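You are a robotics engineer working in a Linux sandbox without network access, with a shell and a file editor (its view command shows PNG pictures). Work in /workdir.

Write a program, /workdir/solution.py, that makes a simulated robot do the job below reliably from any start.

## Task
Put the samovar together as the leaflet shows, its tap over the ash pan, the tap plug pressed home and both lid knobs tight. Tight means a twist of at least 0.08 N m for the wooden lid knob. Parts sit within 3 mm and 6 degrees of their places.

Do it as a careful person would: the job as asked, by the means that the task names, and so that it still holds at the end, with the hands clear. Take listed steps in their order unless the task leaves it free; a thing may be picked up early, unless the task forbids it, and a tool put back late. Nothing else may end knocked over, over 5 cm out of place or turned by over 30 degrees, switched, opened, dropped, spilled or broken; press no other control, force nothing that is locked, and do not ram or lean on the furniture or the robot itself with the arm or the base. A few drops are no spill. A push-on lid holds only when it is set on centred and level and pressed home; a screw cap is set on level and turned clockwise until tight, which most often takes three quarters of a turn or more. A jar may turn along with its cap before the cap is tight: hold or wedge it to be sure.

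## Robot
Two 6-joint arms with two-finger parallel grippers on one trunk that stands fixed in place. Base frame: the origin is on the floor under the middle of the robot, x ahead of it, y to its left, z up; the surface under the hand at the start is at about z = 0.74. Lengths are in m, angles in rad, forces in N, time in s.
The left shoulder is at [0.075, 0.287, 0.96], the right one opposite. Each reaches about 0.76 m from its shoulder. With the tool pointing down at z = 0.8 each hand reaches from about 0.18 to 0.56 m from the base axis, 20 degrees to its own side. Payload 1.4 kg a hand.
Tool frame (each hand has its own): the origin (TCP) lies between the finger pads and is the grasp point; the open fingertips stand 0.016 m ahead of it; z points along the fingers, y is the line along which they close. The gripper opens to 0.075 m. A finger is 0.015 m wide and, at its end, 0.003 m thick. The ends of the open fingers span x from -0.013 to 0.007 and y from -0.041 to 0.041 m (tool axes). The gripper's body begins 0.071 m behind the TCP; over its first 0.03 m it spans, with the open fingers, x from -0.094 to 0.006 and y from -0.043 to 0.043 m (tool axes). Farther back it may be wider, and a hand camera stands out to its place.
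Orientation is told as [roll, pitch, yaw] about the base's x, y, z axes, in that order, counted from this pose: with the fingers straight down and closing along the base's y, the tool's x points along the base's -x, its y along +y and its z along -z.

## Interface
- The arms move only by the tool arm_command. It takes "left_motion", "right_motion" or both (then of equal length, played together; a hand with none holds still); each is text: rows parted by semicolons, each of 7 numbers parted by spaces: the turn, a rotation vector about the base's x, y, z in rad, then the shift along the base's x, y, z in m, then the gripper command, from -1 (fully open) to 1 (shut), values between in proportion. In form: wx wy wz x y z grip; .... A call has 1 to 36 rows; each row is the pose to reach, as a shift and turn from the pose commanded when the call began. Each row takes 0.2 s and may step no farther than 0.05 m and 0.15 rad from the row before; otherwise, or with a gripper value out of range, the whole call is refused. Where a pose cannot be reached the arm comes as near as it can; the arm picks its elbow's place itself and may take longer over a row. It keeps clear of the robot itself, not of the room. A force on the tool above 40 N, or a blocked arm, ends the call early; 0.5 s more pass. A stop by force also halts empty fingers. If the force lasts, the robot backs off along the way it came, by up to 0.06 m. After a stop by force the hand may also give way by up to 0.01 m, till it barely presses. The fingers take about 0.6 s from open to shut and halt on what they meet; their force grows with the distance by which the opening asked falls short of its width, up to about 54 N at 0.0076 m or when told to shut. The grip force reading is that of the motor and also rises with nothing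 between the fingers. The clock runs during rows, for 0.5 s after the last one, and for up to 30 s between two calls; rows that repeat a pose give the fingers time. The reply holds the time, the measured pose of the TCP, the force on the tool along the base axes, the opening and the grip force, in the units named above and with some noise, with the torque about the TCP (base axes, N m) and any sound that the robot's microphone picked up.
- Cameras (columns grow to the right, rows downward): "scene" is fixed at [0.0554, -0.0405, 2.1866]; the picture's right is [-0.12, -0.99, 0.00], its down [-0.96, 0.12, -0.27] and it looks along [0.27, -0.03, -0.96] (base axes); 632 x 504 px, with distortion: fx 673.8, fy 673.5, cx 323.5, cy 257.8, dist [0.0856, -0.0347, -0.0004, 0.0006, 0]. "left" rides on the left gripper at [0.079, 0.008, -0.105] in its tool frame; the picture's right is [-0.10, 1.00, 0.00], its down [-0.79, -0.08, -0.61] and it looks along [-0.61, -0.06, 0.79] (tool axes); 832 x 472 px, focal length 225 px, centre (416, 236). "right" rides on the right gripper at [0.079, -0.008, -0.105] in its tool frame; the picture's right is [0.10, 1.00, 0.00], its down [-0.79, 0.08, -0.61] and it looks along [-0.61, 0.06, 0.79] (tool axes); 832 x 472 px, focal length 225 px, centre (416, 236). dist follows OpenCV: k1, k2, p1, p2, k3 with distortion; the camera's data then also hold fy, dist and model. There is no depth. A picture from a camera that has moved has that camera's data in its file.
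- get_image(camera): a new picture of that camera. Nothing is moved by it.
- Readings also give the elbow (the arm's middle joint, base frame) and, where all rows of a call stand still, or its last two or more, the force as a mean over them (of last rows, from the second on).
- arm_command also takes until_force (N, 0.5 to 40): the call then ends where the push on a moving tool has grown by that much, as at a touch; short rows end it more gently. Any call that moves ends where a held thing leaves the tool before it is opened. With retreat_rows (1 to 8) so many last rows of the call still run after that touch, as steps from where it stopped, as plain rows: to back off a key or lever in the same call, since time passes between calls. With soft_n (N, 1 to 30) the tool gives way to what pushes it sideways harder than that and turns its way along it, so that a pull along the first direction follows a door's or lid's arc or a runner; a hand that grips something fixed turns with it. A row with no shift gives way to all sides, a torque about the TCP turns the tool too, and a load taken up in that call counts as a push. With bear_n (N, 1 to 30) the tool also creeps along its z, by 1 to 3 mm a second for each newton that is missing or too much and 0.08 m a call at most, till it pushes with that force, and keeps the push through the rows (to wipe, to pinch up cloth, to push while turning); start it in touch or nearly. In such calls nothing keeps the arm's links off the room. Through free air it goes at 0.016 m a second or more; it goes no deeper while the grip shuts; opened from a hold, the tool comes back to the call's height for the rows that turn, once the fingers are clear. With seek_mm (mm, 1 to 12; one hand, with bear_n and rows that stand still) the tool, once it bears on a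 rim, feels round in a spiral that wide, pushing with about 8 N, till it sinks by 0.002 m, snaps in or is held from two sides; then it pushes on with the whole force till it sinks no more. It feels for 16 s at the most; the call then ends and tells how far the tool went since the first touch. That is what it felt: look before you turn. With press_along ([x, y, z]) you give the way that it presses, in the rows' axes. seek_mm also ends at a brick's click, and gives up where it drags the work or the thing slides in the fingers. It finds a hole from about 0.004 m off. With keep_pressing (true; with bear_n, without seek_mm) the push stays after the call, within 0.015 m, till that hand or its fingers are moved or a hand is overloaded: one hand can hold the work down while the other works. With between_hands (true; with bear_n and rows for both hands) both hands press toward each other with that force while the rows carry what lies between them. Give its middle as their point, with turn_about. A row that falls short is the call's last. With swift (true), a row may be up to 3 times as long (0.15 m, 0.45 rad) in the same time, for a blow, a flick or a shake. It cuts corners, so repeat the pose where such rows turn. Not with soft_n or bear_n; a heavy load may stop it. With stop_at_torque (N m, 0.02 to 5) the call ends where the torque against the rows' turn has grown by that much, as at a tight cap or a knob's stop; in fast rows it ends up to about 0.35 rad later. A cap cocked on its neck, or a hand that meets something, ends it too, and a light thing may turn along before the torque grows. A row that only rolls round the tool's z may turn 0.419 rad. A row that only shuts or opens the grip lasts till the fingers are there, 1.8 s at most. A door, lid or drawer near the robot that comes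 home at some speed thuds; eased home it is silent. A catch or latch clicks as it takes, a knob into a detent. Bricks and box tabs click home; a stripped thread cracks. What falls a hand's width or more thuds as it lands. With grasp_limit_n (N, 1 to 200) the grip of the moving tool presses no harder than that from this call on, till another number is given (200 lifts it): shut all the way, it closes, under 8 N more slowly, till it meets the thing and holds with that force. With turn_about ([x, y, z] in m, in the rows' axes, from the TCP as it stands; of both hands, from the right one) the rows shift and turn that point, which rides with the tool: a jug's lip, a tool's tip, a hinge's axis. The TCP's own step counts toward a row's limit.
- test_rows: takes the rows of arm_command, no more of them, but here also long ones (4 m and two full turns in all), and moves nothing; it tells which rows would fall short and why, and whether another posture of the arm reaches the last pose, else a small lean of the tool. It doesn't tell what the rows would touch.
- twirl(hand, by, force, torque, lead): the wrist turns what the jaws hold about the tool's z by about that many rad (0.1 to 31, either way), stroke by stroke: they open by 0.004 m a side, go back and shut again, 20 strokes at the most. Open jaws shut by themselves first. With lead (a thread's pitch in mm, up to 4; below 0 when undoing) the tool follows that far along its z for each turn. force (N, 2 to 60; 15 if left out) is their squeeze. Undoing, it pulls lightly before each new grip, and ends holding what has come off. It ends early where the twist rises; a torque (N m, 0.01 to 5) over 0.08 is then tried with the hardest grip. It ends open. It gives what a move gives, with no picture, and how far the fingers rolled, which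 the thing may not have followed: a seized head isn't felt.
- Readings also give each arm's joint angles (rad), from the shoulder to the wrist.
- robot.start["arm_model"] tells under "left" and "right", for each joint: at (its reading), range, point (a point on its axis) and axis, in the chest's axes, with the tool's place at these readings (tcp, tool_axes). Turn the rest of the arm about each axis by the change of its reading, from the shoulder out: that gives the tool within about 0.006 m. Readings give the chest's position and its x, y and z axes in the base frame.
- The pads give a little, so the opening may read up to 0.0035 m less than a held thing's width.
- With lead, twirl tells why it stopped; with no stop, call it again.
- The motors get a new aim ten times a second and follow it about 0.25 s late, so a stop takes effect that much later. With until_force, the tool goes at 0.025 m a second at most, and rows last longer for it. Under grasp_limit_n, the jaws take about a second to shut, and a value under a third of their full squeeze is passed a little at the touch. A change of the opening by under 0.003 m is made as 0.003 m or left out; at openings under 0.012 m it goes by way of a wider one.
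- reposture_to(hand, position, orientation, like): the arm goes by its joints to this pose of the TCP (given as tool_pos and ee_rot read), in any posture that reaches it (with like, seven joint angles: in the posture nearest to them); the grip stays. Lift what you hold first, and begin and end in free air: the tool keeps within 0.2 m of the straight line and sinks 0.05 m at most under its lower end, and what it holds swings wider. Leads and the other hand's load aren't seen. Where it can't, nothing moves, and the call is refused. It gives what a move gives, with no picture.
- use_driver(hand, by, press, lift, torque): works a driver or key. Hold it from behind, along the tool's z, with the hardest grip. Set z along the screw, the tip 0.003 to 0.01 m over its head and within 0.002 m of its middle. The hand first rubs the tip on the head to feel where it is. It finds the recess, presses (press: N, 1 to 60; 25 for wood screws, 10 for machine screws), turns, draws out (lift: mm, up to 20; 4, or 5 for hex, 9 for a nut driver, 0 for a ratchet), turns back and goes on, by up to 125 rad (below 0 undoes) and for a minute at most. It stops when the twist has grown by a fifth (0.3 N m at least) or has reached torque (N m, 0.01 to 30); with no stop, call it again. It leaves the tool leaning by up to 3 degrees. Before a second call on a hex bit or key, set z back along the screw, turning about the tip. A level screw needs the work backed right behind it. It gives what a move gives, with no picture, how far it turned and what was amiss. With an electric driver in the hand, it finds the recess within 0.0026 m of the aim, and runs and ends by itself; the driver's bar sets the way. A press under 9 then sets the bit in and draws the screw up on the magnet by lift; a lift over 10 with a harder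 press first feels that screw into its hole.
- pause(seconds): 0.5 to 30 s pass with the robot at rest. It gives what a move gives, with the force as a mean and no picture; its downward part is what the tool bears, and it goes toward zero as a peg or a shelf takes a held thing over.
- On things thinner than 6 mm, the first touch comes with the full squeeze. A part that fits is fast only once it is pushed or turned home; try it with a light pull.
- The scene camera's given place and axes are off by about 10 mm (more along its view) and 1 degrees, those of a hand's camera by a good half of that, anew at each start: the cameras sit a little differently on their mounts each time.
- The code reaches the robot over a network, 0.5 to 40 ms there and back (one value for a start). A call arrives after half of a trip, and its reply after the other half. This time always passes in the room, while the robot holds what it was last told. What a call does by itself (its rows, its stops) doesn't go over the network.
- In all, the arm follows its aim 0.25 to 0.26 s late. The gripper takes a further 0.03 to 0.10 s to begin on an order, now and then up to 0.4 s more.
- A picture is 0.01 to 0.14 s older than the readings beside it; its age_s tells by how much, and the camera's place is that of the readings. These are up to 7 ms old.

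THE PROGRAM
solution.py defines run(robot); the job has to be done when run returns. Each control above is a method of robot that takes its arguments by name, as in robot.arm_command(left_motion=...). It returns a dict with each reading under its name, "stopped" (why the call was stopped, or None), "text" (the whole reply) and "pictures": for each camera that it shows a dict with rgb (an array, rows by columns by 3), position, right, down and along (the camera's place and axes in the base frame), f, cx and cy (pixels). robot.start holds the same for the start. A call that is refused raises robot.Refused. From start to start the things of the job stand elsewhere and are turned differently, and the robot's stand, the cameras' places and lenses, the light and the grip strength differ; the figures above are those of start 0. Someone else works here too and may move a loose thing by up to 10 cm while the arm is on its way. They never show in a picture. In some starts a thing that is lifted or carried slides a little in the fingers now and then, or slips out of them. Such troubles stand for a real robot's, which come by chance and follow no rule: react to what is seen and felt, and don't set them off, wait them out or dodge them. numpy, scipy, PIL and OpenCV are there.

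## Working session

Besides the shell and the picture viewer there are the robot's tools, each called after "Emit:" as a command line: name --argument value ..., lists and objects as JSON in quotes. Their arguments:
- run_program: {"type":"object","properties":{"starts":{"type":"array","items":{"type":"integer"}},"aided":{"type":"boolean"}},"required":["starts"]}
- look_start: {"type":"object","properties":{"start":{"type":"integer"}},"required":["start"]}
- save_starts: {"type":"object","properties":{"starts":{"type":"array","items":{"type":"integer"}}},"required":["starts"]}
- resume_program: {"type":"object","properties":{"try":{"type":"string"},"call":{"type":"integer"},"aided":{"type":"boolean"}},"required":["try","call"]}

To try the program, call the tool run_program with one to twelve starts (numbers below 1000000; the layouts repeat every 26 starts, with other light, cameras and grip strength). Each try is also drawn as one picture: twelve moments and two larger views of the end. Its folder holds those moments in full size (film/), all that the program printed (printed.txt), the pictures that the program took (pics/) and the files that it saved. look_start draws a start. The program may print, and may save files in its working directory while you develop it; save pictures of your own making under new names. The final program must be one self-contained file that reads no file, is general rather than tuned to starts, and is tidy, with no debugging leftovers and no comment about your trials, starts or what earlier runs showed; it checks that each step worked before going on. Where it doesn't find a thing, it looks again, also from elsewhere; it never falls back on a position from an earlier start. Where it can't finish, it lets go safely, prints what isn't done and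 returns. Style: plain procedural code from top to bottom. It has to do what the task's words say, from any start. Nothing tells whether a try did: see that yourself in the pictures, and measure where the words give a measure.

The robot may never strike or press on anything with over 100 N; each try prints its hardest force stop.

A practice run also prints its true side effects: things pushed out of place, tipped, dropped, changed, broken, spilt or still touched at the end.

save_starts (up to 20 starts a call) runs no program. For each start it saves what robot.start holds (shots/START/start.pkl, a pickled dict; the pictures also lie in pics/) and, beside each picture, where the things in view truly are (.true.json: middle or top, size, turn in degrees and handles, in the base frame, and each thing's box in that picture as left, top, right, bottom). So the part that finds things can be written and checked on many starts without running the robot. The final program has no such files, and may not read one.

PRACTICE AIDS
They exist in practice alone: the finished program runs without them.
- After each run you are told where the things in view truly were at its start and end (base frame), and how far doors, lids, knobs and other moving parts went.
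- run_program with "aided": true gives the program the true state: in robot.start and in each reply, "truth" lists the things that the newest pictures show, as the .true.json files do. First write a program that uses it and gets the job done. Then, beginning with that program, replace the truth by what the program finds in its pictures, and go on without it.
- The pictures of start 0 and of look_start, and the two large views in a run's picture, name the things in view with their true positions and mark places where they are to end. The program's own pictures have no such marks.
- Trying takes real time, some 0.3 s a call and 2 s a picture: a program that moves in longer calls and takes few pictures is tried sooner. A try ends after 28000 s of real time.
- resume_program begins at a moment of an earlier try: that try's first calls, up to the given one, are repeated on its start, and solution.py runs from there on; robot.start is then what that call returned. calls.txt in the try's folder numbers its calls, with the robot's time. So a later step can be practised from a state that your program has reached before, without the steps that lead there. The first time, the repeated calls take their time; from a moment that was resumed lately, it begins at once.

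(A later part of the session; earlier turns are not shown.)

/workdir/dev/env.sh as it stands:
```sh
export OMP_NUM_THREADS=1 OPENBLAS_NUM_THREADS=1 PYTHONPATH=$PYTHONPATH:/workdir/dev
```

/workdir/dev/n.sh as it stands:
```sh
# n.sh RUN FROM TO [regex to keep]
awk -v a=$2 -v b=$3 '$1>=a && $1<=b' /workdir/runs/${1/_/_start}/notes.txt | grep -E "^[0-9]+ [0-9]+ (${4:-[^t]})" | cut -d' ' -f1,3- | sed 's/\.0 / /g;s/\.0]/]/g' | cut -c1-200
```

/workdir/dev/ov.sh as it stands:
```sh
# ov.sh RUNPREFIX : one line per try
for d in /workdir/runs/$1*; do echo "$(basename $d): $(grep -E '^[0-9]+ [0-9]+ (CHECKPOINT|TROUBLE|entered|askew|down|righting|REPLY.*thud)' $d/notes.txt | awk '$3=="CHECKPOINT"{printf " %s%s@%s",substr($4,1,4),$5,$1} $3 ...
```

```bash
cd /workdir/dev; cat src/g_survey.py; sed -n 111,301p src/h_plan.py; cat build.py
```

```text
# ---------------------------------------------------------------- looking round

SURVEY = [(-.7, .27, 1.0, .7, 0), (-.6, .42, 1.0, .3, .3), (-.15, .47, 1.0, -.3, .55), (.2, .42, 1.0, -.1, .4),
          (.3, .33, 1.0, -1.3, .2), (.2, .25, 1.04, -.2, .3)]
LANDMARKS = ["lid", "grate", "block", "teapot", "firebox", "cap"]


def picture(hand):
    return make_view(hand, S.robot.get_image(camera=hand)["pictures"][hand]["rgb"])


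def sweep(hand, jitter=0):
    """Pictures of the table from all over one arm's side."""
    park(OTHER[hand])
    S.drive[hand].opening = OPEN
    views = []
    for stop in SURVEY + jitter * S.dice.uniform(-1, 1, (len(SURVEY), 5)) * [0.15, 0.02, 0.01, 0.3, 0.1]:
        q = inverse(hand, shift(z=np.arange(0, 0.2, 0.02)) @ tool_pose(hand, *stop))
        q = q[(leeway(q) > 0.02) & (clearance(hand, q, OPEN) > 0.025)]
        if len(q):
            take_post(hand, q[0])
        views.append(picture(hand))
        track(views[-1], S.parent)
        for name in LANDMARKS:
            if name not in S.parent and find(views[-1:], name, 0.45):
                doubt(name, standing(0.03, 0))
                track(views[-1], [name])
    return views


def survey():
    """Calibrates both arms on the plainest parts, then finds all parts."""
    first = min(SIDE, key=lambda hand: abs(where(hand)[1, 3]))
    views = sweep(first) + sweep(OTHER[first])
    S.edge = find_edge(views)
    S.parent.clear()
    for name in SHAPES:
        find(views, name, 0.15 if name == "plug" else 0.28)
    S.views = views  # DEV
    for name in SHAPES:
        if name not in S.parent:
            find_again(name)


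def vantage(hand, target, size, distance, elevation, avoid, lowest=0.79, busy=()):
    """A free posture from which a hand's camera sees a ball of this size, or None.

    It looks across the lines of sight from the eyes in avoid, and leaves the other arm room for the postures in busy.
    """
    stops = np.random.default_rng(1).uniform([-1.4, .19, lowest, -2, 0], [0.9, .58, max(target[2] + 0.22, 1.15), 2, 1.2], (40000, 5))
    q = inverse(hand, tool_pose(hand, *stops.T))
    q = q[(leeway(q) > 0.1) & (q[:, 2] > -0.9)]
    cameras = tool_at(S.arm[hand], q) @ S.mount[hand]
    corners = project(apply(inv(cameras), target + max(size, 0.03) * np.array(list(product((-1, 1), repeat=3)))))
    framed = np.flatnonzero((sample(clear_of_hands(hand, S.arm[hand].opening), corners) == 255).all(1))
    sight = cameras[:, :3, 3] - target
    cost = np.abs(norm(sight, axis=1) - distance) / 0.07 + ((np.arcsin(unit(sight)[:, 2]) - elevation) / 0.25) ** 2
    for eye in avoid:
        cost += 3 * (unit(sight) @ unit(eye - target)) ** 2 + 3 * (norm(cameras[:, :3, 3] - eye, axis=1) < 0.08)
    other = S.arm[OTHER[hand]]
    balls, radii = arm_balls(other.hand, other.q, other.opening)
    for some in framed[np.argsort(cost[framed])][:min(len(framed) // 20, 100) * 20].reshape(-1, 20):
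        fronts = target + size * unit(unit(sight[some] * [1, 1, 0]) + unit(sight[some]))
        lines = np.linspace(fronts, cameras[some, :3, 3], 20, axis=1)[:, 1:]
        gaps = [(norm(lines[:, :, None] - balls, axis=3) - radii).min((1, 2)) + 0.015, shelf_gap(lines, 0) + 0.02,
                clearance(hand, q[some], OPEN), *[arm_gap(hand, *arm_balls(hand, q[some], OPEN), posture) for posture in busy]]
        for i, front, gap in zip(some, fronts, np.min(gaps, 0)):
            bodies = ((SHAPES[name], inv(cameras[i]) @ where(name)) for name in S.parent)
            if gap > 0.025 and cast(bodies, apply(inv(cameras[i]), front[None]))[0][0] > 1:
                note("vantage", hand, norm(sight[i]), np.degrees(np.arcsin(unit(sight)[i, 2])), cost[i])  # DEV
                return q[i]
    return None


def take_post(hand, goal):
    """Brings a camera to a vantage, or as near to it as the arm gets. Without one, the arm parks."""
    try:
        travel(hand, parked(hand) if goal is None else goal)
    except Trouble as trouble:
        print(f"Looking from where the camera is, since {trouble}.")


def look(*hands):
    """Takes a picture with each hand. Tells of each standing part in sight if one of them shows it in its place."""
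    seen = {}
    for hand in hands:
        S.view[hand] = picture(hand)
        for name, there in track(S.view[hand], [name for name in S.parent if S.parent[name] not in SIDE]).items():
            seen[name] = there or seen.get(name, False)
    return seen


def rise(hand):
    """Lifts a hand straight up, over the height of all loose parts, as far as it is free to go."""
    q = joints_for(hand, shift(z=np.linspace(0, max(0.96 - where(hand)[2, 3], 0.025), 12)) @ where(hand))
    gaps = clearance(hand, q, S.arm[hand].opening)
    free = np.cumprod((leeway(q) > 0.02) & (gaps > min(gaps[0], 0.012) - 0.002)).sum()
    if free > 1 and norm(q[free - 1] - q[0]) > 0.03:
        follow(hand, glide(q[:free], 0.08))


def find_again(name):
    """Searches for a part round its last place, from several sides, and then on the whole table."""
    target = np.r_[where(name)[:2, 3], TABLE] if name in S.parent else None
    views, eyes = [], []

    def found(least):
        if name == "plug" or name == S.parent.get("plug"):
            find(views, "block", least)
            return find(views, "plug", least - 0.08, fallen=True)
        return find(views, name, least, fallen=True)

    for k in range(0 if target is None else 3):
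        hand = "left" if target[1] > (0.25 if k % 2 else -0.25) else "right"
        park(OTHER[hand])
        goal = vantage(hand, target, 0.08, 0.33, 0.9, eyes, 0.96)
        if goal is not None:
            take_post(hand, goal)
            look(hand)
            views.append(S.view[hand])
            eyes.append(camera_frame(S.arm[hand])[0][:3, 3])
            if len(views) > 1 and found(0.38):
                return
    views += sweep("left", 1) + sweep("right", 1)
    if not found(0.3):
        raise Trouble(f"the {name} was not found")


    for width in {way.width for way in step.ways}:
        some = [i for i, way in enumerate(step.ways) if way.width == width and costs[i] < np.inf]
        for U in (T, T @ away) if some else ():
            q = joints_for(hand, U @ np.array([step.ways[i].T for i in some]))
            gap = clearance(hand, q, min(width + (0.002 if seated else 0.022), OPEN), [name, "table", "block", *[step.parent] * seated], parked(OTHER[hand]))
            costs[some] += np.where(gap > 0.0045, np.exp(-gap / 0.006), np.inf)
            costs[some] += 20 * np.maximum(0.04 - shelf_gap(*arm_balls(hand, q, width, (15, -60))), 0)
    S.parent[name], S.offset[name] = before
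    return costs + (fitting_cost(hand, name, T) if seated else 0)


def alike(name):
    """The turns that leave a part looking the same."""
    return np.arange(0, 2 * np.pi - 0.01, SHAPES[name].period or np.pi / 12)


def turned_costs(name, costs):
    """The costs of each grasp when the part is turned by each of these turns."""
    count = len(alike(name))
    return np.array([np.roll(costs, -k * costs.shape[-1] // count, -1) for k in range(count)])


def best_grasp(name, here, there):
    """Cost, hand, grasp and added turn of the best way to take a part from one place to another."""
    total = np.array([here[hand] + turned_costs(name, there[hand]) for hand in SIDE])
    hand, turn, way = np.unravel_index(total.argmin(), total.shape)
    return total.min(), list(SIDE)[hand], STEPS[name].ways[way], spin(alike(name)[turn])


def both_costs(name, T, seated=False):
    return {hand: grasp_costs(hand, name, T, seated) for hand in SIDE}


def site_gap(site, points, with_pan):
    """How far points are from the room that the samovar takes, and the run of its pan."""
    p = apply(inv(site), points)[..., :2]
    run = norm(np.maximum(np.abs(p - [0, -0.11]) - [0.04, 0.11], 0), axis=-1)
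    return np.minimum(norm(p, axis=-1) - 0.095, run if with_pan else np.inf).min(-1)


def free_spots(name):
    """Poses on the table where a part can be put down, and a cost for being hemmed in there."""
    x, y = np.mgrid[0.27:0.52:0.04, -0.42:0.5:0.04].reshape(2, -1, 1)
    spots = (shift(x, y, TABLE) @ spin(np.arange(0, SHAPES[name].period or 0.1, np.pi / 6))).reshape(-1, 4, 4)
    points = apply(spots, SHAPES[name].points * [1, 1, 0] + [0, 0, 0.002])
    gap = room_around(points, np.zeros(1), [other for other in S.parent if not rides_on(other, name)])
    gap = np.min([gap, points[..., 0].min(-1) - S.edge, 0.62 - points[..., 0].max(-1)], 0)  # the leaflet stands behind
    if name != "firebox":
        gap = np.minimum(gap, site_gap(S.site, points, "pan" not in S.done) - 0.02)
    return spots[gap > 0.018], np.exp(-gap[gap > 0.018] / 0.02)


def lay_costs(hand, name, hold):
    """Poses on the table, as upright as this hold allows, in which a part can be let go. Gives them, costs and postures.

    What cannot stand up yet has to lie handy for a grasp that leans toward its top. The plug can only lie flat.
    """
    leans = np.radians(np.arange(-175, 180, 5))
    poses = grounded(name, spin(leans, unit(hold[:3, 1] * [1, 1, 0])))
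    tips = np.vstack([finger_section(1, 0, z) for z in (15.5, 1.1, -70)])
    gaps = np.minimum(apply(poses @ hold, tips)[..., 2].min(1) + 0.001,
                      (apply(poses @ hold, HAND_BALLS[:, :3])[..., 2] - HAND_BALLS[:, 3]).min(1))
    prices = 4 * np.abs(np.abs(leans) - np.pi / 2 * (name == "plug")) + 3000 * np.maximum(-gaps, 0)
    spots, costs = free_spots(name)
    spots = (spots[:, None] @ spin(alike(name))).reshape(-1, 4, 4) @ poses[prices.argmin()]
    q = joints_for(hand, spots @ hold)
    costs = 3 * np.repeat(costs, len(alike(name))) + 2 * (spots[:, 0, 3] < max(S.edge + 0.07, 0.3))
    if tilt_of(poses[prices.argmin()]) > TIPPED:
        toward_top = shift(spots[:, 0, 3], spots[:, 1, 3], TABLE) @ spin(np.arctan2(spots[:, 1, 2], spots[:, 0, 2]))
        tools = toward_top @ shift(0.04, 0, 0.03) @ spin(0.65, (0, 1, 0)) @ spin([[0], [np.pi]]) @ DOWN
        room = room_around(apply(tools, HAND_BALLS[:, :3]), HAND_BALLS[:, 3], [other for other in S.parent if other != name])
        again = np.min([awkwardness(joints_for(each, tools)) for each in SIDE], 0) + 100 * (0.05 - room)
        costs = costs + np.minimum(again.min(0), 8)
    return spots, costs + prices.min() + awkwardness(q), q


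def righting_grasps(name):
    """Ways to hold a fallen part with the jaws level and the fingertips clear of the table."""
    T, ways = where(name), []
    headings = np.degrees(np.arctan2(T[2, 1], T[2, 0])) + np.arange(0, 360, 180 if tilt_of(T) < 2.9 else 30)
    for width, low, least, most in [ENDS[name][int(abs(T[2, 0]) > 0.7)]] if name == "plug" else ENDS[name]:
        for way in grasps(width, low, low, range(least, most + 1, 10), headings):
            tip = apply(T @ way.T, finger_section(1, 0, 15.5))[:, 2].min()
            way.low, way.top, way.flat = max(tip, TABLE + 0.0005), apply(T, SHAPES[name].points)[:, 2].max(), False
            way.T = inv(T) @ shift(z=way.low - tip) @ T @ way.T
            ways += [way] * int(way.low - tip < 0.006)
    return ways


def plan_righting(name):
    """Hand and grasp with which a fallen part gets most nearly upright, and its seat if it is the plug and gets there."""
    ways, options = righting_grasps(name), []
    for hand in SIDE:
        tools = where(name) @ np.array([way.T for way in ways])
        q = joints_for(hand, shift(z=[[0], [0.015], [0.05]]) @ tools)
        for way, postures in zip(ways, np.swapaxes(q, 0, 1)):
            cost = awkwardness(postures).max() + sum(3 * np.exp(-norm(way.T - failed.T) ** 2 / 0.1) for _, failed in S.failed)
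            opening, by_foot = min(way.width + 0.022, OPEN), way.slant > 1.6
            if cost < np.inf and clearance(hand, postures, opening, [name, "table", "block"], parked(OTHER[hand]),
                                           by_foot and name).min() > 0.0045:
                options.append((cost + lay_costs(hand, name, way.T)[1].min(initial=np.inf), hand, way, None))
                for seat in seat_of(name) @ spin(alike(name)) if name == "plug" else ():
                    there = joints_for(hand, shift(z=[0, 0.04]) @ seat @ way.T)
                    if clearance(hand, there, opening, [name, "boiler"], parked(OTHER[hand])).min() > 0.007:
                        options.append((cost + awkwardness(there).max() - 8, hand, way, seat))
    cost, hand, way, seat = min(options, key=lambda option: option[0], default=[np.inf] * 4)
    if cost == np.inf:
        make_room(name)
    note("righting", name, cost, hand, way.width * 1000, np.degrees(way.slant), "hand tilt", 180 - np.degrees(tilt_of(where(name) @ way.T)), np.degrees(joints_for(hand, where(name) @ way.T)).round(), seat is not None)  # DEV
    return hand, way, seat


def plan(name, aside):
    """Hand, grasp and place for a part's next move, and whether that is its seat or a spot on the way."""
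    here = both_costs(name, squared(where(name)))
    for hand, failed in S.failed:
        here[hand] += [3 * np.exp(-norm(way.T - failed.T) ** 2 / 0.1) for way in STEPS[name].ways]
    there = S.seat_costs[name] if aside else both_costs(name, seat_of(name), name != "firebox")
    cost, hand, way, turn = best_grasp(name, here, there)
    least, best = np.inf if aside else cost - 2, (hand, way, seat_of(name) @ turn, True)
    if least > 2 and name != "plug":
        spots, costs = free_spots(name)
        reach = {hand: turned_costs(name, reach_costs(hand, name, spots)).min(0) for hand in SIDE}
        bounds = costs + sum(np.min([(reach[hand] + end[hand]).min(1) for hand in SIDE], 0) for end in (here, there))
        for i in np.argsort(bounds)[:40]:
            if bounds[i] + 0.8 < least:
                between = both_costs(name, spots[i])
                cost, hand, way, turn = best_grasp(name, here, between)
                cost += costs[i] + best_grasp(name, between, there)[0]
                if cost < least:
                    least, best = cost, (hand, way, spots[i] @ turn, False)
    note("plan", name, least, best[0], np.degrees(best[1].slant), best[3], best[2][:2, 3] * 100, np.degrees(joints_for(best[0], where(name) @ best[1].T)).round(), np.degrees(joints_for(best[0], best[2] @ best[1].T)).round())  # DEV
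    if least == np.inf:
        make_room(name)
    return best


def loose_parts():
    return [name for name in STEPS if S.parent.get(name) == "table" and name != "firebox"]


def on_site(site):
    return [name for name in [*loose_parts(), "block"]
            if name in S.parent and site_gap(site, apply(where(name), SHAPES[name].points), True) < 0.012]


def carry_cost(here, there):
    """A rough cost of a step from each hand's costs at both ends, with a price on passing the part over."""
    return min(99, *[here[a].min() + there[b].min() + 1.5 * (a != b) for a, b in product(SIDE, SIDE)])


def rehearse(site, here):
    """Goes through the job in thought. Gives its cost at this site and the parts that would be in the way."""
    cost, blocking = 0, on_site(site)
    before = dict(S.parent), dict(S.offset)
    S.site = site
    for name in STEPS:
        near = name not in ["firebox", *blocking] and norm((where(name) - site)[:2, 3]) < 0.26
        taking = both_costs(name, squared(where(name))) if near else here[name]
        blocking += [name] * int(near and min(costs.min() for costs in taking.values()) > 1.8)
        S.parent[name], S.offset[name] = "table", seat_of(name)
        S.seat_costs[name] = both_costs(name, where(name), name != "firebox")
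        cost += carry_cost(here[name], S.seat_costs[name])
        if name == "plug":
            cost += min(best_grasp(name, taking, S.seat_costs[name])[0], 50)
    S.parent, S.offset = before
    return cost + sum(50 if name in ("block", "plug") else 1 for name in blocking), blocking


def choose_site():
    """Picks the place, within easy reach of both hands, where the samovar is to stand. Gives what is in the way."""
    sites = [shift(max(S.edge + 0.073, 0.28) + x, y, TABLE) @ spin(np.radians(turn))
             for x, y, turn in product((0, .013, .025, .045, .07), np.arange(-.14, .17, .02), (150, 165, 180, 195))]
    sites = [site for site in sites
             if (site @ shift(y=-0.19))[0, 3] > 0.275 and apply(site, SHAPES["firebox"].edges[:, :3])[:, 0].min() > S.edge + 0.011]
    here = {name: {hand: reach_costs(hand, name, squared(where(name))) for hand in SIDE} for name in STEPS}
    guesses = []
    for S.site in sites:
        guesses.append(sum(50 if name == "block" else 1 for name in on_site(S.site)))
        for name in STEPS:
            there = {hand: reach_costs(hand, name, seat_of(name)) + fitting_cost(hand, name, seat_of(name)) for hand in SIDE}
            guesses[-1] += carry_cost(here[name], there)
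    costs = np.full(len(sites), np.inf)
    for rank, i in enumerate(np.argsort(guesses)[:120]):
        if guesses[i] + min(0.3 * rank, 8) < costs.min():
            costs[i] = rehearse(sites[i], here)[0]
    cost, blocking = rehearse(sites[costs.argmin()], here)
    note("site", S.site[:2, 3] * 100, np.degrees(yaw_of(S.site)), cost, blocking)  # DEV
    return blocking


import sys,glob,shutil,time,os
src=''.join(open(f).read() for f in sorted(glob.glob('/workdir/dev/src/[a-z]_*.py')))
if 'final' in sys.argv: src=''.join(l for l in src.splitlines(True) if '# DEV' not in l)
else:
    src+=open('/workdir/dev/harness.py').read()
    for f in sys.argv[1:]: src+=open(f).read()
    os.makedirs('/workdir/dev/old',exist_ok=True);keep='/workdir/dev/old/%d.py'%time.time();open(keep,'w').write(src)
    src+=f"spied_run = run\ndef run(robot):\n    open('source.txt', 'w').write({keep!r}); spied_run(robot)\n"
compile(src,'solution.py','exec');open('/workdir/solution.py','w').write(src);print(len(src.splitlines()),'lines')
```

Emit:
run_program --starts '[59,60,61,62,63,64,65,66,67,68,69,70]' --aided true

```text
start 59: the program ran to its end; ended at 1501 s after 819 calls; force stops 0; side effects: none; picture: runs/037_start59/film.png
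truly, at the start (base frame, m): samovar firebox middle [0.549, 0.105, 0.768], turned -169.0 degrees; ash pan middle [0.407, 0.059, 0.752], turned 8.0 degrees; fire grate middle [0.308, 0.482, 0.75], turned -8.0 degrees; brass boiler middle [0.551, 0.311, 0.826], turned -94.0 degrees; boiler lid middle [0.607, -0.119, 0.751], turned -171.0 degrees; teapot crown middle [0.378, -0.075, 0.759], turned 78.0 degrees; enamel teapot middle [0.623, -0.329, 0.778], turned -64.0 degrees; tea strainer middle [0.36, -0.237, 0.756], turned 102.0 degrees; enamel teapot lid middle [0.491, -0.282, 0.754], turned 88.0 degrees; tap plug middle [0.37, 0.37, 0.769], turned -61.0 degrees; wooden lid knob middle [0.364, 0.21, 0.751], turned 159.0 degrees; wooden lid knob middle [0.326, 0.139, 0.751], turned -94.0 degrees; key block middle [0.37, 0.37, 0.748], turned -61.0 degrees
truly, at the end (base frame, m): samovar firebox middle [0.319, 0.101, 0.768], turned 180.0 degrees; ash pan middle [0.32, 0.124, 0.766], turned 180.0 degrees; brass boiler middle [0.321, 0.128, 0.87], turned -179.0 degrees; boiler lid middle [0.322, 0.102, 0.924], turned -179.0 degrees; teapot crown middle [0.321, 0.102, 0.954], turned 64.0 degrees; enamel teapot middle [0.321, 0.101, 1.001], turned -180.0 degrees; tea strainer middle [0.321, 0.102, 1.026], turned 121.0 degrees; enamel teapot lid middle [0.321, 0.103, 1.05], turned 149.0 degrees; tap plug middle [0.32, 0.195, 0.857], turned 0.0 degrees; wooden lid knob middle [0.266, 0.101, 0.934], turned 56.0 degrees; wooden lid knob middle [0.378, 0.103, 0.934], turned -62.0 degrees; key block middle [0.371, 0.37, 0.748], turned -61.0 degrees
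gauge [-7.4 1.2 7.7] median 2.0  missing []
Trying again, since no hand could get at the plug and bring it to its place.
Trying again, since the teapot is not where it was.
done 12 off: boiler [-2.5 -1.0 0.0] 1deg tilt0
calls 819 time 1500.7 cpu 169

start 60: the program ran to its end; ended at 1446 s after 800 calls; force stops 0; side effects: none; picture: runs/037_start60/film.png
truly, at the start (base frame, m): samovar firebox middle [0.546, 0.022, 0.768], turned 90.0 degrees; ash pan middle [0.295, 0.208, 0.752], turned -98.0 degrees; fire grate middle [0.515, 0.441, 0.75], turned -101.0 degrees; brass boiler middle [0.497, 0.231, 0.826], turned -85.0 degrees; boiler lid middle [0.529, -0.152, 0.751], turned 95.0 degrees; teapot crown middle [0.261, -0.256, 0.759], turned -77.0 degrees; enamel teapot middle [0.451, -0.388, 0.778], turned -61.0 degrees; tea strainer middle [0.399, -0.034, 0.756], turned 105.0 degrees; enamel teapot lid middle [0.403, -0.144, 0.754], turned 10.0 degrees; tap plug middle [0.382, 0.411, 0.769], turned -119.0 degrees; wooden lid knob middle [0.237, 0.123, 0.751], turned 80.0 degrees; wooden lid knob middle [0.256, 0.306, 0.751], turned -127.0 degrees; key block middle [0.382, 0.411, 0.748], turned -119.0 degrees
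truly, at the end (base frame, m): samovar firebox middle [0.292, 0.08, 0.768], turned 165.0 degrees; ash pan middle [0.297, 0.102, 0.766], turned 165.0 degrees; brass boiler middle [0.297, 0.106, 0.87], turned 166.0 degrees; boiler lid middle [0.291, 0.081, 0.924], turned 167.0 degrees; teapot crown middle [0.29, 0.08, 0.954], turned -31.0 degrees; enamel teapot middle [0.29, 0.079, 1.001], turned 166.0 degrees; tea strainer middle [0.291, 0.08, 1.026], turned 106.0 degrees; enamel teapot lid middle [0.29, 0.08, 1.05], turned 43.0 degrees; tap plug middle [0.314, 0.172, 0.857], turned 165.0 degrees; wooden lid knob middle [0.236, 0.094, 0.934], turned -24.0 degrees; wooden lid knob middle [0.345, 0.068, 0.934], turned 38.0 degrees; key block middle [0.382, 0.411, 0.748], turned -119.0 degrees
gauge [-14.4 -0.6 -1.0] median 2.3 grate(4mm -0deg) block(4mm 0deg) plug(4mm 0deg) missing []
done 12 off:
calls 800 time 1445.6 cpu 166

start 61: the program ran to its end; ended at 1619 s after 916 calls; force stops 0; side effects: none; picture: runs/037_start61/film.png
truly, at the start (base frame, m): samovar firebox middle [0.519, -0.067, 0.768], turned 168.0 degrees; ash pan middle [0.372, -0.007, 0.752], turned 14.0 degrees; fire grate middle [0.53, 0.364, 0.75], turned 7.0 degrees; brass boiler middle [0.607, 0.154, 0.826], turned -84.0 degrees; boiler lid middle [0.646, -0.285, 0.751], turned 61.0 degrees; teapot crown middle [0.395, -0.203, 0.759], turned 146.0 degrees; enamel teapot middle [0.537, -0.485, 0.778], turned -33.0 degrees; tea strainer middle [0.377, -0.422, 0.756], turned 144.0 degrees; enamel teapot lid middle [0.483, -0.315, 0.754], turned 115.0 degrees; tap plug middle [0.451, 0.21, 0.769], turned -74.0 degrees; wooden lid knob middle [0.45, 0.06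, 0.751], turned 3.0 degrees; wooden lid knob middle [0.39, 0.16, 0.751], turned 74.0 degrees; key block middle [0.451, 0.21, 0.748], turned -74.0 degrees
truly, at the end (base frame, m): samovar firebox middle [0.367, 0.045, 0.768], turned -180.0 degrees; ash pan middle [0.367, 0.068, 0.766], turned -180.0 degrees; brass boiler middle [0.365, 0.069, 0.87], turned -179.0 degrees; boiler lid middle [0.364, 0.042, 0.924], turned -178.0 degrees; teapot crown middle [0.365, 0.044, 0.954], turned 176.0 degrees; enamel teapot middle [0.366, 0.045, 1.001], turned -178.0 degrees; tea strainer middle [0.366, 0.045, 1.026], turned -143.0 degrees; enamel teapot lid middle [0.366, 0.046, 1.05], turned 161.0 degrees; tap plug middle [0.364, 0.137, 0.857], turned 1.0 degrees; wooden lid knob middle [0.308, 0.04, 0.934], turned 48.0 degrees; wooden lid knob middle [0.42, 0.044, 0.934], turned 163.0 degrees; key block middle [0.452, 0.21, 0.748], turned -74.0 degrees
gauge [-12.3 -0.8 -10.8] median 1.2 teapot(5mm 0deg) grate(4mm -0deg) missing []
Trying again, since the knob 1 is not where it was.
done 12 off: boiler [1.5 2.0 0.0] 1deg tilt0
calls 916 time 1619.1 cpu 162

start 62: the program ran to its end; ended at 1581 s after 861 calls; force stops 0; side effects: none; picture: runs/037_start62/film.png
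truly, at the start (base frame, m): samovar firebox middle [0.531, 0.025, 0.768], turned -90.0 degrees; ash pan middle [0.329, 0.067, 0.752], turned 100.0 degrees; fire grate middle [0.554, 0.507, 0.75], turned -21.0 degrees; brass boiler middle [0.632, 0.23, 0.826], turned -90.0 degrees; boiler lid middle [0.469, -0.188, 0.751], turned -83.0 degrees; teapot crown middle [0.643, 0.008, 0.759], turned 177.0 degrees; enamel teapot middle [0.535, -0.399, 0.778], turned 170.0 degrees; tea strainer middle [0.318, -0.082, 0.756], turned -57.0 degrees; enamel teapot lid middle [0.326, -0.35, 0.754], turned 76.0 degrees; tap plug middle [0.465, 0.393, 0.769], turned -72.0 degrees; wooden lid knob middle [0.495, -0.071, 0.751], turned 100.0 degrees; wooden lid knob middle [0.299, 0.189, 0.751], turned -13.0 degrees; key block middle [0.465, 0.393, 0.748], turned -72.0 degrees
truly, at the end (base frame, m): samovar firebox middle [0.348, 0.073, 0.768], turned 166.0 degrees; brass boiler middle [0.353, 0.099, 0.87], turned 166.0 degrees; boiler lid middle [0.347, 0.076, 0.924], turned -14.0 degrees; teapot crown middle [0.348, 0.074, 0.954], turned 157.0 degrees; enamel teapot middle [0.348, 0.075, 1.001], turned 166.0 degrees; tea strainer middle [0.348, 0.076, 1.026], turned -73.0 degrees; enamel teapot lid middle [0.348, 0.077, 1.05], turned -178.0 degrees; tap plug middle [0.37, 0.165, 0.857], turned -15.0 degrees; wooden lid knob middle [0.292, 0.089, 0.934], turned -18.0 degrees; wooden lid knob middle [0.401, 0.062, 0.934], turned 107.0 degrees; key block middle [0.466, 0.393, 0.748], turned -72.0 degrees
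gauge [-13.9 -3.1 -13.0] median 2.3 teapot(6mm -0deg) boiler(5mm -1deg) missing []
Trying again, since the right arm stopped in row 6 (right hand): the held thing left the tool.
Trying again, since the pan is not where it was.
done 12 off:
calls 861 time 1580.5 cpu 164

start 63: the program ran to its end; ended at 1657 s after 937 calls; force stops 0; side effects: none; picture: runs/037_start63/film.png
truly, at the start (base frame, m): samovar firebox middle [0.54, 0.052, 0.768], turned -127.0 degrees; ash pan middle [0.366, 0.119, 0.752], turned -92.0 degrees; fire grate middle [0.424, 0.24, 0.75], turned 47.0 degrees; brass boiler middle [0.615, 0.301, 0.826], turned 2.0 degrees; boiler lid middle [0.579, -0.217, 0.751], turned -2.0 degrees; teapot crown middle [0.354, -0.442, 0.759], turned -102.0 degrees; enamel teapot middle [0.539, -0.443, 0.778], turned -12.0 degrees; tea strainer middle [0.448, -0.115, 0.756], turned -21.0 degrees; enamel teapot lid middle [0.444, -0.291, 0.754], turned 27.0 degrees; tap plug middle [0.375, 0.358, 0.769], turned -98.0 degrees; wooden lid knob middle [0.389, 0.034, 0.751], turned -160.0 degrees; wooden lid knob middle [0.35, 0.249, 0.751], turned -73.0 degrees; key block middle [0.375, 0.358, 0.748], turned -98.0 degrees
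truly, at the end (base frame, m): samovar firebox middle [0.33, -0.023, 0.768], turned 164.0 degrees; brass boiler middle [0.337, 0.0, 0.87], turned 162.0 degrees; boiler lid middle [0.329, -0.024, 0.924], turned -18.0 degrees; teapot crown middle [0.329, -0.024, 0.954], turned -30.0 degrees; enamel teapot middle [0.331, -0.025, 1.001], turned 161.0 degrees; tea strainer middle [0.331, -0.023, 1.026], turned -84.0 degrees; enamel teapot lid middle [0.331, -0.024, 1.05], turned 69.0 degrees; tap plug middle [0.358, 0.065, 0.857], turned 162.0 degrees; wooden lid knob middle [0.276, -0.007, 0.934], turned -70.0 degrees; wooden lid knob middle [0.382, -0.042, 0.934], turned 90.0 degrees; key block middle [0.377, 0.358, 0.748], turned -97.0 degrees
gauge [-12.5 -0.7 12.4] median 2.1 teapot(7mm 2deg) missing []
Trying again, since the knob 2 is not where it was.
done 12 off:
calls 937 time 1657.2 cpu 169

start 64: the program ran to its end; ended at 1322 s after 985 calls; force stops 0; side effects: none; picture: runs/037_start64/film.png
truly, at the start (base frame, m): samovar firebox middle [0.515, 0.002, 0.768], turned -88.0 degrees; ash pan middle [0.417, 0.208, 0.752], turned -7.0 degrees; fire grate middle [0.343, 0.453, 0.75], turned -11.0 degrees; brass boiler middle [0.743, 0.147, 0.826], turned 178.0 degrees; boiler lid middle [0.519, -0.158, 0.751], turned 92.0 degrees; teapot crown middle [0.4, -0.015, 0.759], turned 103.0 degrees; enamel teapot middle [0.588, -0.338, 0.778], turned 52.0 degrees; tea strainer middle [0.348, -0.12, 0.756], turned -99.0 degrees; enamel teapot lid middle [0.332, -0.435, 0.754], turned -151.0 degrees; tap plug middle [0.56, 0.309, 0.769], turned -128.0 degrees; wooden lid knob middle [0.492, 0.402, 0.751], turned -102.0 degrees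; wooden lid knob middle [0.49, 0.355, 0.751], turned -108.0 degrees; key block middle [0.56, 0.308, 0.748], turned -128.0 degrees
truly, at the end (base frame, m): samovar firebox middle [0.324, 0.105, 0.768], turned -180.0 degrees; brass boiler middle [0.325, 0.131, 0.87], turned -178.0 degrees; boiler lid middle [0.325, 0.104, 0.924], turned 169.0 degrees; teapot crown middle [0.4, -0.015, 0.759], turned 103.0 degrees; enamel teapot middle [0.588, -0.338, 0.778], turned 52.0 degrees; tea strainer middle [0.348, -0.12, 0.756], turned -99.0 degrees; enamel teapot lid middle [0.332, -0.435, 0.754], turned -151.0 degrees; wooden lid knob middle [0.492, 0.402, 0.751], turned -102.0 degrees; wooden lid knob middle [0.383, 0.108, 0.934], turned -139.0 degrees; key block middle [0.559, 0.309, 0.748], turned -128.0 degrees
gauge [-15.9 -1.7 5.0] median 1.5 teapot(6mm -0deg) missing []
Trying again, since the knob 1 does not go in.
Trying again, since the knob 1 does not go in.
Trying again, since the knob 1 does not go in.
Trying again, since the knob 1 does not go in.
Trying again, since the knob 1 is not where it was.
Trying again, since the knob 1 does not go in.
Trying again, since the left arm fell short.
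sert DEV.troubles < 7  # DEV
                                                           ^^^^^^^^^^^^^^^^
AssertionError

done 6 off: lid [1.4 -0.0 0.0] -12deg tilt0
calls 985 time 1321.9 cpu 168

start 65: the program ran to its end; ended at 1611 s after 915 calls; force stops 0; side effects: none; picture: runs/037_start65/film.png
truly, at the start (base frame, m): samovar firebox middle [0.534, -0.012, 0.768], turned -89.0 degrees; ash pan middle [0.373, 0.145, 0.752], turned -31.0 degrees; fire grate middle [0.606, 0.433, 0.75], turned 65.0 degrees; brass boiler middle [0.556, 0.195, 0.826], turned -92.0 degrees; boiler lid middle [0.57, -0.181, 0.751], turned 106.0 degrees; teapot crown middle [0.385, -0.054, 0.759], turned -57.0 degrees; enamel teapot middle [0.536, -0.399, 0.778], turned 58.0 degrees; tea strainer middle [0.321, -0.367, 0.756], turned 3.0 degrees; enamel teapot lid middle [0.4, -0.298, 0.754], turned -178.0 degrees; tap plug middle [0.311, 0.272, 0.769], turned -126.0 degrees; wooden lid knob middle [0.416, 0.287, 0.751], turned 107.0 degrees; wooden lid knob middle [0.364, 0.37, 0.751], turned -120.0 degrees; key block middle [0.311, 0.272, 0.748], turned -126.0 degrees
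truly, at the end (base frame, m): samovar firebox middle [0.338, 0.064, 0.768], turned 165.0 degrees; ash pan middle [0.343, 0.087, 0.766], turned 165.0 degrees; brass boiler middle [0.345, 0.087, 0.87], turned 164.0 degrees; boiler lid middle [0.337, 0.063, 0.924], turned 163.0 degrees; teapot crown middle [0.337, 0.063, 0.954], turned -94.0 degrees; enamel teapot middle [0.337, 0.064, 1.001], turned 163.0 degrees; tea strainer middle [0.337, 0.064, 1.026], turned 122.0 degrees; enamel teapot lid middle [0.338, 0.065, 1.05], turned -120.0 degrees; tap plug middle [0.365, 0.152, 0.857], turned 163.0 degrees; wooden lid knob middle [0.284, 0.079, 0.934], turned 91.0 degrees; wooden lid knob middle [0.391, 0.048, 0.934], turned -60.0 degrees; key block middle [0.315, 0.272, 0.748], turned -126.0 degrees
gauge [-13.6 1.2 2.1] median 2.3 teapot(5mm -0deg) missing []
Trying again, since the left arm stopped in row 5 (left hand): the held thing left the tool.
done 12 off:
calls 915 time 1610.9 cpu 166

start 66: the program ran to its end; ended at 1725 s after 1177 calls; force stops 0; side effects: sam knob0 is still touched; picture: runs/037_start66/film.png
truly, at the start (base frame, m): samovar firebox middle [0.522, -0.014, 0.768], turned 14.0 degrees; ash pan middle [0.396, 0.169, 0.752], turned -85.0 degrees; fire grate middle [0.453, 0.433, 0.75], turned -99.0 degrees; brass boiler middle [0.618, 0.226, 0.826], turned -61.0 degrees; boiler lid middle [0.531, -0.179, 0.751], turned -86.0 degrees; teapot crown middle [0.39, 0.027, 0.759], turned -51.0 degrees; enamel teapot middle [0.554, -0.371, 0.778], turned -112.0 degrees; tea strainer middle [0.37, -0.376, 0.756], turned 167.0 degrees; enamel teapot lid middle [0.378, -0.155, 0.754], turned -26.0 degrees;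 tap plug middle [0.437, 0.319, 0.769], turned -96.0 degrees; wooden lid knob middle [0.311, 0.317, 0.751], turned -164.0 degrees; wooden lid knob middle [0.363, 0.261, 0.751], turned 89.0 degrees; key block middle [0.437, 0.319, 0.748], turned -96.0 degrees
truly, at the end (base frame, m): samovar firebox middle [0.337, 0.005, 0.768], turned 165.0 degrees; brass boiler middle [0.342, 0.032, 0.87], turned 165.0 degrees; boiler lid middle [0.336, 0.005, 0.924], turned -16.0 degrees; teapot crown middle [0.397, -0.257, 0.759], turned -159.0 degrees; enamel teapot middle [0.554, -0.371, 0.778], turned -112.0 degrees; tea strainer middle [0.37, -0.376, 0.756], turned 167.0 degrees; enamel teapot lid middle [0.378, -0.155, 0.754], turned -26.0 degrees; tap plug middle [0.36, 0.098, 0.857], turned 165.0 degrees; wooden lid knob middle [0.281, 0.016, 0.954], turned -40.0 degrees; wooden lid knob middle [0.389, -0.01, 0.934], turned 12.0 degrees; key block middle [0.437, 0.318, 0.748], turned -96.0 degrees
gauge [-8.6 0.5 -1.2] median 1.3  missing []
Trying again, since the right arm stopped in row 6 (right hand): the held thing left the tool.
Trying again, since the left arm stopped in row 6 (left hand): the held thing left the tool.
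Trying again, since the knob 2 does not go in.
Trying again, since the knob 2 does not go in.
Trying again, since the knob 2 does not go in.
Trying again, since the knob 2 does not go in.
Trying again, since the knob 2 does not go in.
sert DEV.troubles < 7  # DEV
                                                           ^^^^^^^^^^^^^^^^
AssertionError

done 7 off: boiler [2.2 -1.4 0.0] 0deg tilt0
calls 1177 time 1724.8 cpu 173

start 67: the program ran to its end; ended at 1401 s after 769 calls; force stops 0; side effects: none; picture: runs/037_start67/film.png
truly, at the start (base frame, m): samovar firebox middle [0.523, -0.041, 0.768], turned -18.0 degrees; ash pan middle [0.341, 0.156, 0.752], turned 2.0 degrees; fire grate middle [0.623, 0.404, 0.75], turned 52.0 degrees; brass boiler middle [0.557, 0.192, 0.826], turned -83.0 degrees; boiler lid middle [0.565, -0.225, 0.751], turned -83.0 degrees; teapot crown middle [0.344, -0.147, 0.759], turned -65.0 degrees; enamel teapot middle [0.539, -0.419, 0.778], turned -10.0 degrees; tea strainer middle [0.392, 0.016, 0.756], turned -29.0 degrees; enamel teapot lid middle [0.406, -0.26, 0.754], turned -109.0 degrees; tap plug middle [0.521, 0.347, 0.769], turned -57.0 degrees; wooden lid knob middle [0.334, 0.275, 0.751], turned -142.0 degrees; wooden lid knob middle [0.457, 0.417, 0.751], turned 149.0 degrees; key block middle [0.521, 0.347, 0.748], turned -57.0 degrees
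truly, at the end (base frame, m): samovar firebox middle [0.323, 0.133, 0.768], turned -179.0 degrees; brass boiler middle [0.32, 0.158, 0.87], turned -179.0 degrees; boiler lid middle [0.32, 0.133, 0.924], turned 1.0 degrees; teapot crown middle [0.321, 0.133, 0.954], turned -35.0 degrees; enamel teapot middle [0.321, 0.134, 1.001], turned -179.0 degrees; tea strainer middle [0.322, 0.135, 1.026], turned -28.0 degrees; enamel teapot lid middle [0.321, 0.135, 1.05], turned -50.0 degrees; tap plug middle [0.319, 0.226, 0.857], turned 1.0 degrees; wooden lid knob middle [0.264, 0.132, 0.934], turned -173.0 degrees; wooden lid knob middle [0.376, 0.134, 0.934], turned -167.0 degrees; key block middle [0.522, 0.347, 0.748], turned -57.0 degrees
gauge [-10.4 2.9 -18.5] median 1.0 teapot(5mm -1deg) plug(1mm 11deg) missing []
done 12 off: boiler [2.6 1.0 0.0] 0deg tilt0
calls 769 time 1400.8 cpu 158

start 68: the program ran to its end; ended at 1898 s after 1119 calls; force stops 0; side effects: none; picture: runs/037_start68/film.png
truly, at the start (base frame, m): samovar firebox middle [0.595, 0.059, 0.768], turned 23.0 degrees; ash pan middle [0.399, 0.088, 0.752], turned -21.0 degrees; fire grate middle [0.373, 0.219, 0.75], turned 92.0 degrees; brass boiler middle [0.616, 0.26, 0.826], turned -88.0 degrees; boiler lid middle [0.527, -0.127, 0.751], turned 84.0 degrees; teapot crown middle [0.314, -0.096, 0.759], turned -24.0 degrees; enamel teapot middle [0.551, -0.378, 0.778], turned -112.0 degrees; tea strainer middle [0.34, -0.319, 0.756], turned 5.0 degrees; enamel teapot lid middle [0.372, -0.224, 0.754], turned 53.0 degrees; tap plug middle [0.367, 0.295, 0.769], turned -100.0 degrees; wooden lid knob middle [0.305, 0.2, 0.751], turned 97.0 degrees; wooden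 lid knob middle [0.447, 0.226, 0.751], turned -59.0 degrees; key block middle [0.367, 0.295, 0.748], turned -100.0 degrees
truly, at the end (base frame, m): samovar firebox middle [0.339, -0.051, 0.768], turned 165.0 degrees; brass boiler middle [0.346, -0.029, 0.87], turned 164.0 degrees; boiler lid middle [0.341, -0.054, 0.924], turned 164.0 degrees; teapot crown middle [0.339, -0.054, 0.954], turned 20.0 degrees; enamel teapot middle [0.339, -0.054, 1.001], turned 165.0 degrees; tea strainer middle [0.34, -0.053, 1.026], turned 94.0 degrees; enamel teapot lid middle [0.34, -0.053, 1.05], turned 83.0 degrees; wooden lid knob middle [0.395, -0.07, 0.934], turned -84.0 degrees; wooden lid knob middle [0.287, -0.039, 0.934], turned 165.0 degrees
gauge [-8.3 -0.9 -6.1] median 1.4 teapot(6mm -1deg) missing []
Trying again, since the crown is not where it was.
Trying again, since the knob 2 does not go in.
done 12 off: boiler [-0.6 2.9 0.0] -1deg tilt0
calls 1119 time 1898.2 cpu 194

start 69: the program ran to its end; ended at 1648 s after 1015 calls; force stops 0; side effects: none; picture: runs/037_start69/film.png
truly, at the start (base frame, m): samovar firebox middle [0.506, 0.115, 0.768], turned -63.0 degrees; ash pan middle [0.482, 0.388, 0.752], turned -87.0 degrees; fire grate middle [0.605, 0.593, 0.75], turned 173.0 degrees; brass boiler middle [0.689, 0.334, 0.826], turned -91.0 degrees; boiler lid middle [0.621, -0.067, 0.751], turned -168.0 degrees; teapot crown middle [0.373, -0.269, 0.759], turned -8.0 degrees; enamel teapot middle [0.552, -0.29, 0.778], turned -106.0 degrees; tea strainer middle [0.374, 0.052, 0.756], turned 161.0 degrees; enamel teapot lid middle [0.381, -0.112, 0.754], turned -15.0 degrees; tap plug middle [0.364, 0.346, 0.769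], turned -91.0 degrees; wooden lid knob middle [0.428, 0.249, 0.751], turned 22.0 degrees; wooden lid knob middle [0.631, 0.509, 0.751], turned 35.0 degrees; key block middle [0.364, 0.346, 0.748], turned -91.0 degrees
truly, at the end (base frame, m): samovar firebox middle [0.38, 0.085, 0.768], turned -164.0 degrees; ash pan middle [0.372, 0.107, 0.766], turned -164.0 degrees; brass boiler middle [0.373, 0.11, 0.87], turned -163.0 degrees; boiler lid middle [0.382, 0.084, 0.924], turned -166.0 degrees; teapot crown middle [0.381, 0.085, 0.954], turned 37.0 degrees; enamel teapot middle [0.382, 0.086, 1.001], turned -164.0 degrees; tea strainer middle [0.382, 0.085, 1.026], turned 164.0 degrees; enamel teapot lid middle [0.382, 0.084, 1.05], turned -1.0 degrees; tap plug middle [0.354, 0.175, 0.857], turned -164.0 degrees; wooden lid knob middle [0.328, 0.07, 0.934], turned 53.0 degrees; wooden lid knob middle [0.436, 0.098, 0.934], turned 75.0 degrees; key block middle [0.367, 0.346, 0.748], turned -91.0 degrees
gauge [-7.5 -1.2 -8.2] median 1.6 boiler(5mm -0deg) grate(4mm 0deg) missing []
Trying again, since the knob 1 is not where it was.
done 12 off:
calls 1015 time 1648.2 cpu 157

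start 70: the program ran to its end; ended at 1567 s after 884 calls; force stops 0; side effects: none; picture: runs/037_start70/film.png
truly, at the start (base frame, m): samovar firebox middle [0.542, 0.024, 0.768], turned -60.0 degrees; ash pan middle [0.366, 0.068, 0.752], turned -139.0 degrees; fire grate middle [0.571, 0.437, 0.75], turned 97.0 degrees; brass boiler middle [0.573, 0.265, 0.826], turned -100.0 degrees; boiler lid middle [0.557, -0.166, 0.751], turned 161.0 degrees; teapot crown middle [0.39, -0.135, 0.759], turned 25.0 degrees; enamel teapot middle [0.533, -0.379, 0.778], turned -143.0 degrees; tea strainer middle [0.328, -0.382, 0.756], turned -22.0 degrees; enamel teapot lid middle [0.366, -0.253, 0.754], turned -123.0 degrees; tap plug middle [0.326, 0.312, 0.769], turned -94.0 degrees; wooden lid knob middle [0.307, 0.233, 0.751], turned 161.0 degrees; wooden lid knob middle [0.505, 0.532, 0.751], turned -39.0 degrees; key block middle [0.326, 0.312, 0.748], turned -94.0 degrees
truly, at the end (base frame, m): samovar firebox middle [0.33, 0.049, 0.768], turned 166.0 degrees; brass boiler middle [0.334, 0.074, 0.87], turned 165.0 degrees; boiler lid middle [0.326, 0.049, 0.924], turned 166.0 degrees; teapot crown middle [0.327, 0.048, 0.954], turned 56.0 degrees; enamel teapot middle [0.328, 0.048, 1.001], turned 165.0 degrees; tea strainer middle [0.327, 0.049, 1.026], turned 100.0 degrees; enamel teapot lid middle [0.327, 0.05, 1.05], turned -94.0 degrees; tap plug middle [0.351, 0.139, 0.857], turned 165.0 degrees; wooden lid knob middle [0.38, 0.036, 0.934], turned -154.0 degrees; wooden lid knob middle [0.272, 0.063, 0.934], turned 21.0 degrees; key block middle [0.33, 0.313, 0.748], turned -93.0 degrees
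gauge [-13.9 -1.3 -10.2] median 2.0 teapot(5mm -2deg) missing []
Trying again, since the grate is not where it was.
done 12 off: boiler [2.6 0.8 0.0] -1deg tilt0
calls 884 time 1567.4 cpu 164
```

```bash
cd /workdir/dev; . env.sh; ./ov.sh 037; ./n.sh 037_64 300 520 'TROUBLE|REPLY|grip|entered|versus knob|pull|range|vantage|stroke|CHECK' | sed 's/np.float64//g' | cut -c1-130 | head -70
```

```text
037_start59:  pan@26d knob1@49d knob2@68d fire@87d pan@112e grat@158e boil@194e plug@243!Te lid@315e knob1@348e[l -4][b -3] knob2@489e[l -2][b -4] crow@632e teap@667d!Te stra@739e cap@777e
037_start60:  pan@26d knob2@47d fire@74d pan@101de grat@183e boil@228e plug@262e lid@312e knob1@349e[l -9] knob2@480e[l -9][b -4] crow@618e teap@658de stra@724e cap@760e
037_start61:  pan@26d knob1@49d knob2@68d fire@91d pan@120e grat@161e boil@193ee plug@260e lid@311e knob1@352!Te[l -9][b -4] knob2@613e[l -10] crow@738e teap@771de stra@842e cap@877e
037_start62:  pan@26!T!Td fire@77d pan@104e grat@148e boil@183e plug@218e lid@280e knob1@312de[l -11] knob2@540de[l -6][b -3] crow@711e teap@744e stra@781e cap@813e
037_start63:  pan@26d knob2@46d fire@68d pan@96e grat@145e boil@192dee plug@274e lid@324e knob1@361de[l -4] knob2@656!Te[l -10] crow@783e teap@816e stra@847e cap@891e
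037_start64:  pan@26d fire@45d pan@72e grat@120e boil@154e plug@205e lid@267e knob1@305eeee!Tdeeee!Tdeeee!Tdeeee!Td!Teeee!Tdeee!T
037_start65:  pan@26d crow@45d fire@66d pan@94e grat@141e boil@177e plug@233e lid@286e knob1@328e[l -11][b -2] knob2@586e[l -6] crow@720!Te teap@774e stra@823e cap@873e
037_start66:  pan@26d crow@46!Td fire@89d pan@115!Tde grat@203e boil@235e plug@273e lid@326e knob1@361de[l -7] knob2@727eeee!Tdeeee!Tdeeee!Tdeeee!Tdeeee!T
037_start67:  pan@26d knob2@49d fire@68d pan@99e grat@143e boil@178e plug@220e lid@270e knob1@320e[l -11] knob2@447e[l -12][b 2] crow@583e teap@621e stra@671e cap@718e
037_start68:  pan@26d crow@45!Td fire@74dd pan@123e grat@166e boil@213e plug@254e lid@319e knob1@358de[l -7][b 4] knob2@575eeee!Tdee[l -6] crow@958e teap@992e stra@1030e cap@1077e
037_start69:  stra@26d fire@47d pan@71e grat@111e boil@155e plug@199e lid@266e knob1@303!Tdeee[l -10] knob2@696e[b -6] crow@829e teap@877e stra@914e cap@964e
037_start70:  pan@26d fire@51d pan@80e grat@125!Te boil@168e plug@208e lid@261e knob1@299ee[l -12] knob2@580e[l -7][b -5] crow@719e teap@766e stra@803e cap@836e
305 CHECKPOINT knob 1
315 grip knob 1 22.40 23.80 54.70
320 vantage right 0.31 19.92 1.69
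332 versus knob 1 true [-55.8 -11.9 20] yaw 9 tilt 1 mine [-56.4 0 20.6] [0.8 -0.4 105.1]
333 entered [-0.5 0.1 6.4]
337 versus knob 1 true [-54.8 -11.7 17] yaw 9 tilt 1 mine [-56.8 -0.6 17.1] [0.4 1 105.2]
339 pull right 1 ((0.04), (0.5)) [-0.2 1 15.8]
339 pull right -1 ((0.43), (0.4)) [0 0 0]
340 pull left 1 ((0.19), (1.2)) [-0.2 1 15.8]
340 pull left -1 ((0.42), (0.6)) [0 0 0]
348 versus knob 1 true [-56 -10.9 21] yaw 9 tilt 1 mine [-56.4 0.4 21.3] [0.4 -0.3 105.6]
349 entered [-0.1 0.5 6.9]
353 versus knob 1 true [-54.8 -11.7 16] yaw 9 tilt 2 mine [-56.3 -0.8 16.9] [1.2 -0.1 106.1]
355 pull right 1 ((0.04), (0.4)) [-0 2.2 15.2]
355 pull right -1 ((0.44), (0.3)) [0 0 0]
356 pull left 1 ((0.16), (1.4)) [-0 2.2 15.2]
356 pull left -1 ((0.38), (0.9)) [0 0 0]
367 versus knob 1 true [-55.2 -9.7 21] yaw 9 tilt 1 mine [-56.6 0.3 21.1] [0.8 0.1 106.3]
368 entered [1.2 -1.2 6.5]
372 versus knob 1 true [-55 -10.7 16] yaw 9 tilt 2 mine [-55.9 0.6 16.6] [1.3 -0 105.9]
374 pull right 1 ((0.04), (0.1)) [0.4 -1.1 14.7]
374 pull right -1 ((0.44), (0.3)) [0 0 0]
375 pull left 1 ((0.2), (1.3)) [0.4 -1.1 14.7]
375 pull left -1 ((0.42), (0.8)) [0 0 0]
389 versus knob 1 true [-56 -10.9 21] yaw 9 tilt 2 mine [-56.3 0.1 21.8] [1 -0.3 106.1]
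390 entered [-0.7 1.1 6.5]
394 versus knob 1 true [-55 -10.7 17] yaw 9 tilt 1 mine [-56.8 -0.8 17.2] [0.5 1.1 106.5]
396 pull right 1 ((0.04), (0.3)) [1.8 -1.4 12.9]
396 pull right -1 ((0.44), (0.4)) [0 0 0]
397 pull left 1 ((0.19), (1.3)) [1.8 -1.4 12.9]
397 pull left -1 ((0.41), (0.6)) [0 0 0]
399 TROUBLE the knob 1 does not go in
418 grip knob 1 22.40 23.80 55.40
423 vantage right 0.30 17.82 1.72
432 versus knob 1 true [-55 -10.7 21] yaw -53 tilt 2 mine [-56.9 0.1 21.7] [1 0.5 44.8]
433 entered [-0 0.5 6.8]
437 versus knob 1 true [-55 -10.7 17] yaw -53 tilt 1 mine [-56.7 -0.3 16.8] [0.1 0.7 44.7]
439 pull right 1 ((0.04), (0.3)) [0.4 0.1 14.8]
439 pull right -1 ((0.46), (0.4)) [0 0 0]
440 pull left 1 ((0.19), (1.3)) [0.4 0.1 14.8]
440 pull left -1 ((0.41), (0.8)) [0 0 0]
445 versus knob 1 true [-55.2 -9.7 22] yaw -53 tilt 1 mine [-56.6 0.6 22.1] [1 0.1 44.5]
446 entered [-0.5 0.4 6.5]
450 versus knob 1 true [-56.1 -9.9 17] yaw -53 tilt 1 mine [-56.7 0.1 16.9] [-0.2 0.7 44.5]
452 pull right 1 ((0.04), (0.3)) [-0.1 0 14.2]
452 pull right -1 ((0.46), (0.4)) [0 0 0]
453 pull left 1 ((0.19), (0.9)) [-0.1 0 14.2]
453 pull left -1 ((0.39), (0.8)) [0 0 0]
464 versus knob 1 true [-54.2 -9.6 21] yaw -53 tilt 2 mine [-56 0.6 21] [0.9 -0 43.9]
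465 entered [0.4 0.3 6.8]
469 versus knob 1 true [-55.2 -9.7 17] yaw -53 tilt 1 mine [-56.2 0.6 17] [0 0.2 43.4]
471 pull right 1 ((0.06), (0.3)) [1.1 1.1 13.6]
471 pull right -1 ((0.47), (0.4)) [0 0 0]
472 pull left 1 ((0.19), (1.3)) [1.1 1.1 13.6]
472 pull left -1 ((0.4), (1.0)) [0 0 0]
477 versus knob 1 true [-55.2 -9.7 22] yaw -54 tilt 2 mine [-56.8 0.7 21.9] [0.8 0.5 43.1]
478 entered [0 0.9 5.8]
482 versus knob 1 true [-55 -10.7 16] yaw -54 tilt 2 mine [-56.6 0.7 16.3] [1.2 0.7 42.8]
484 pull right 1 ((0.03), (0.3)) [0.2 -0 15.8]
484 pull right -1 ((0.48), (0.4)) [0 0 0]
485 pull left 1 ((0.18), (1.3)) [0.2 -0 15.8]
485 pull left -1 ((0.42), (0.6)) [0 0 0]
487 TROUBLE the knob 1 does not go in
506 grip knob 1 22.40 23.80 55.50
511 vantage right 0.31 17.75 1.73
```

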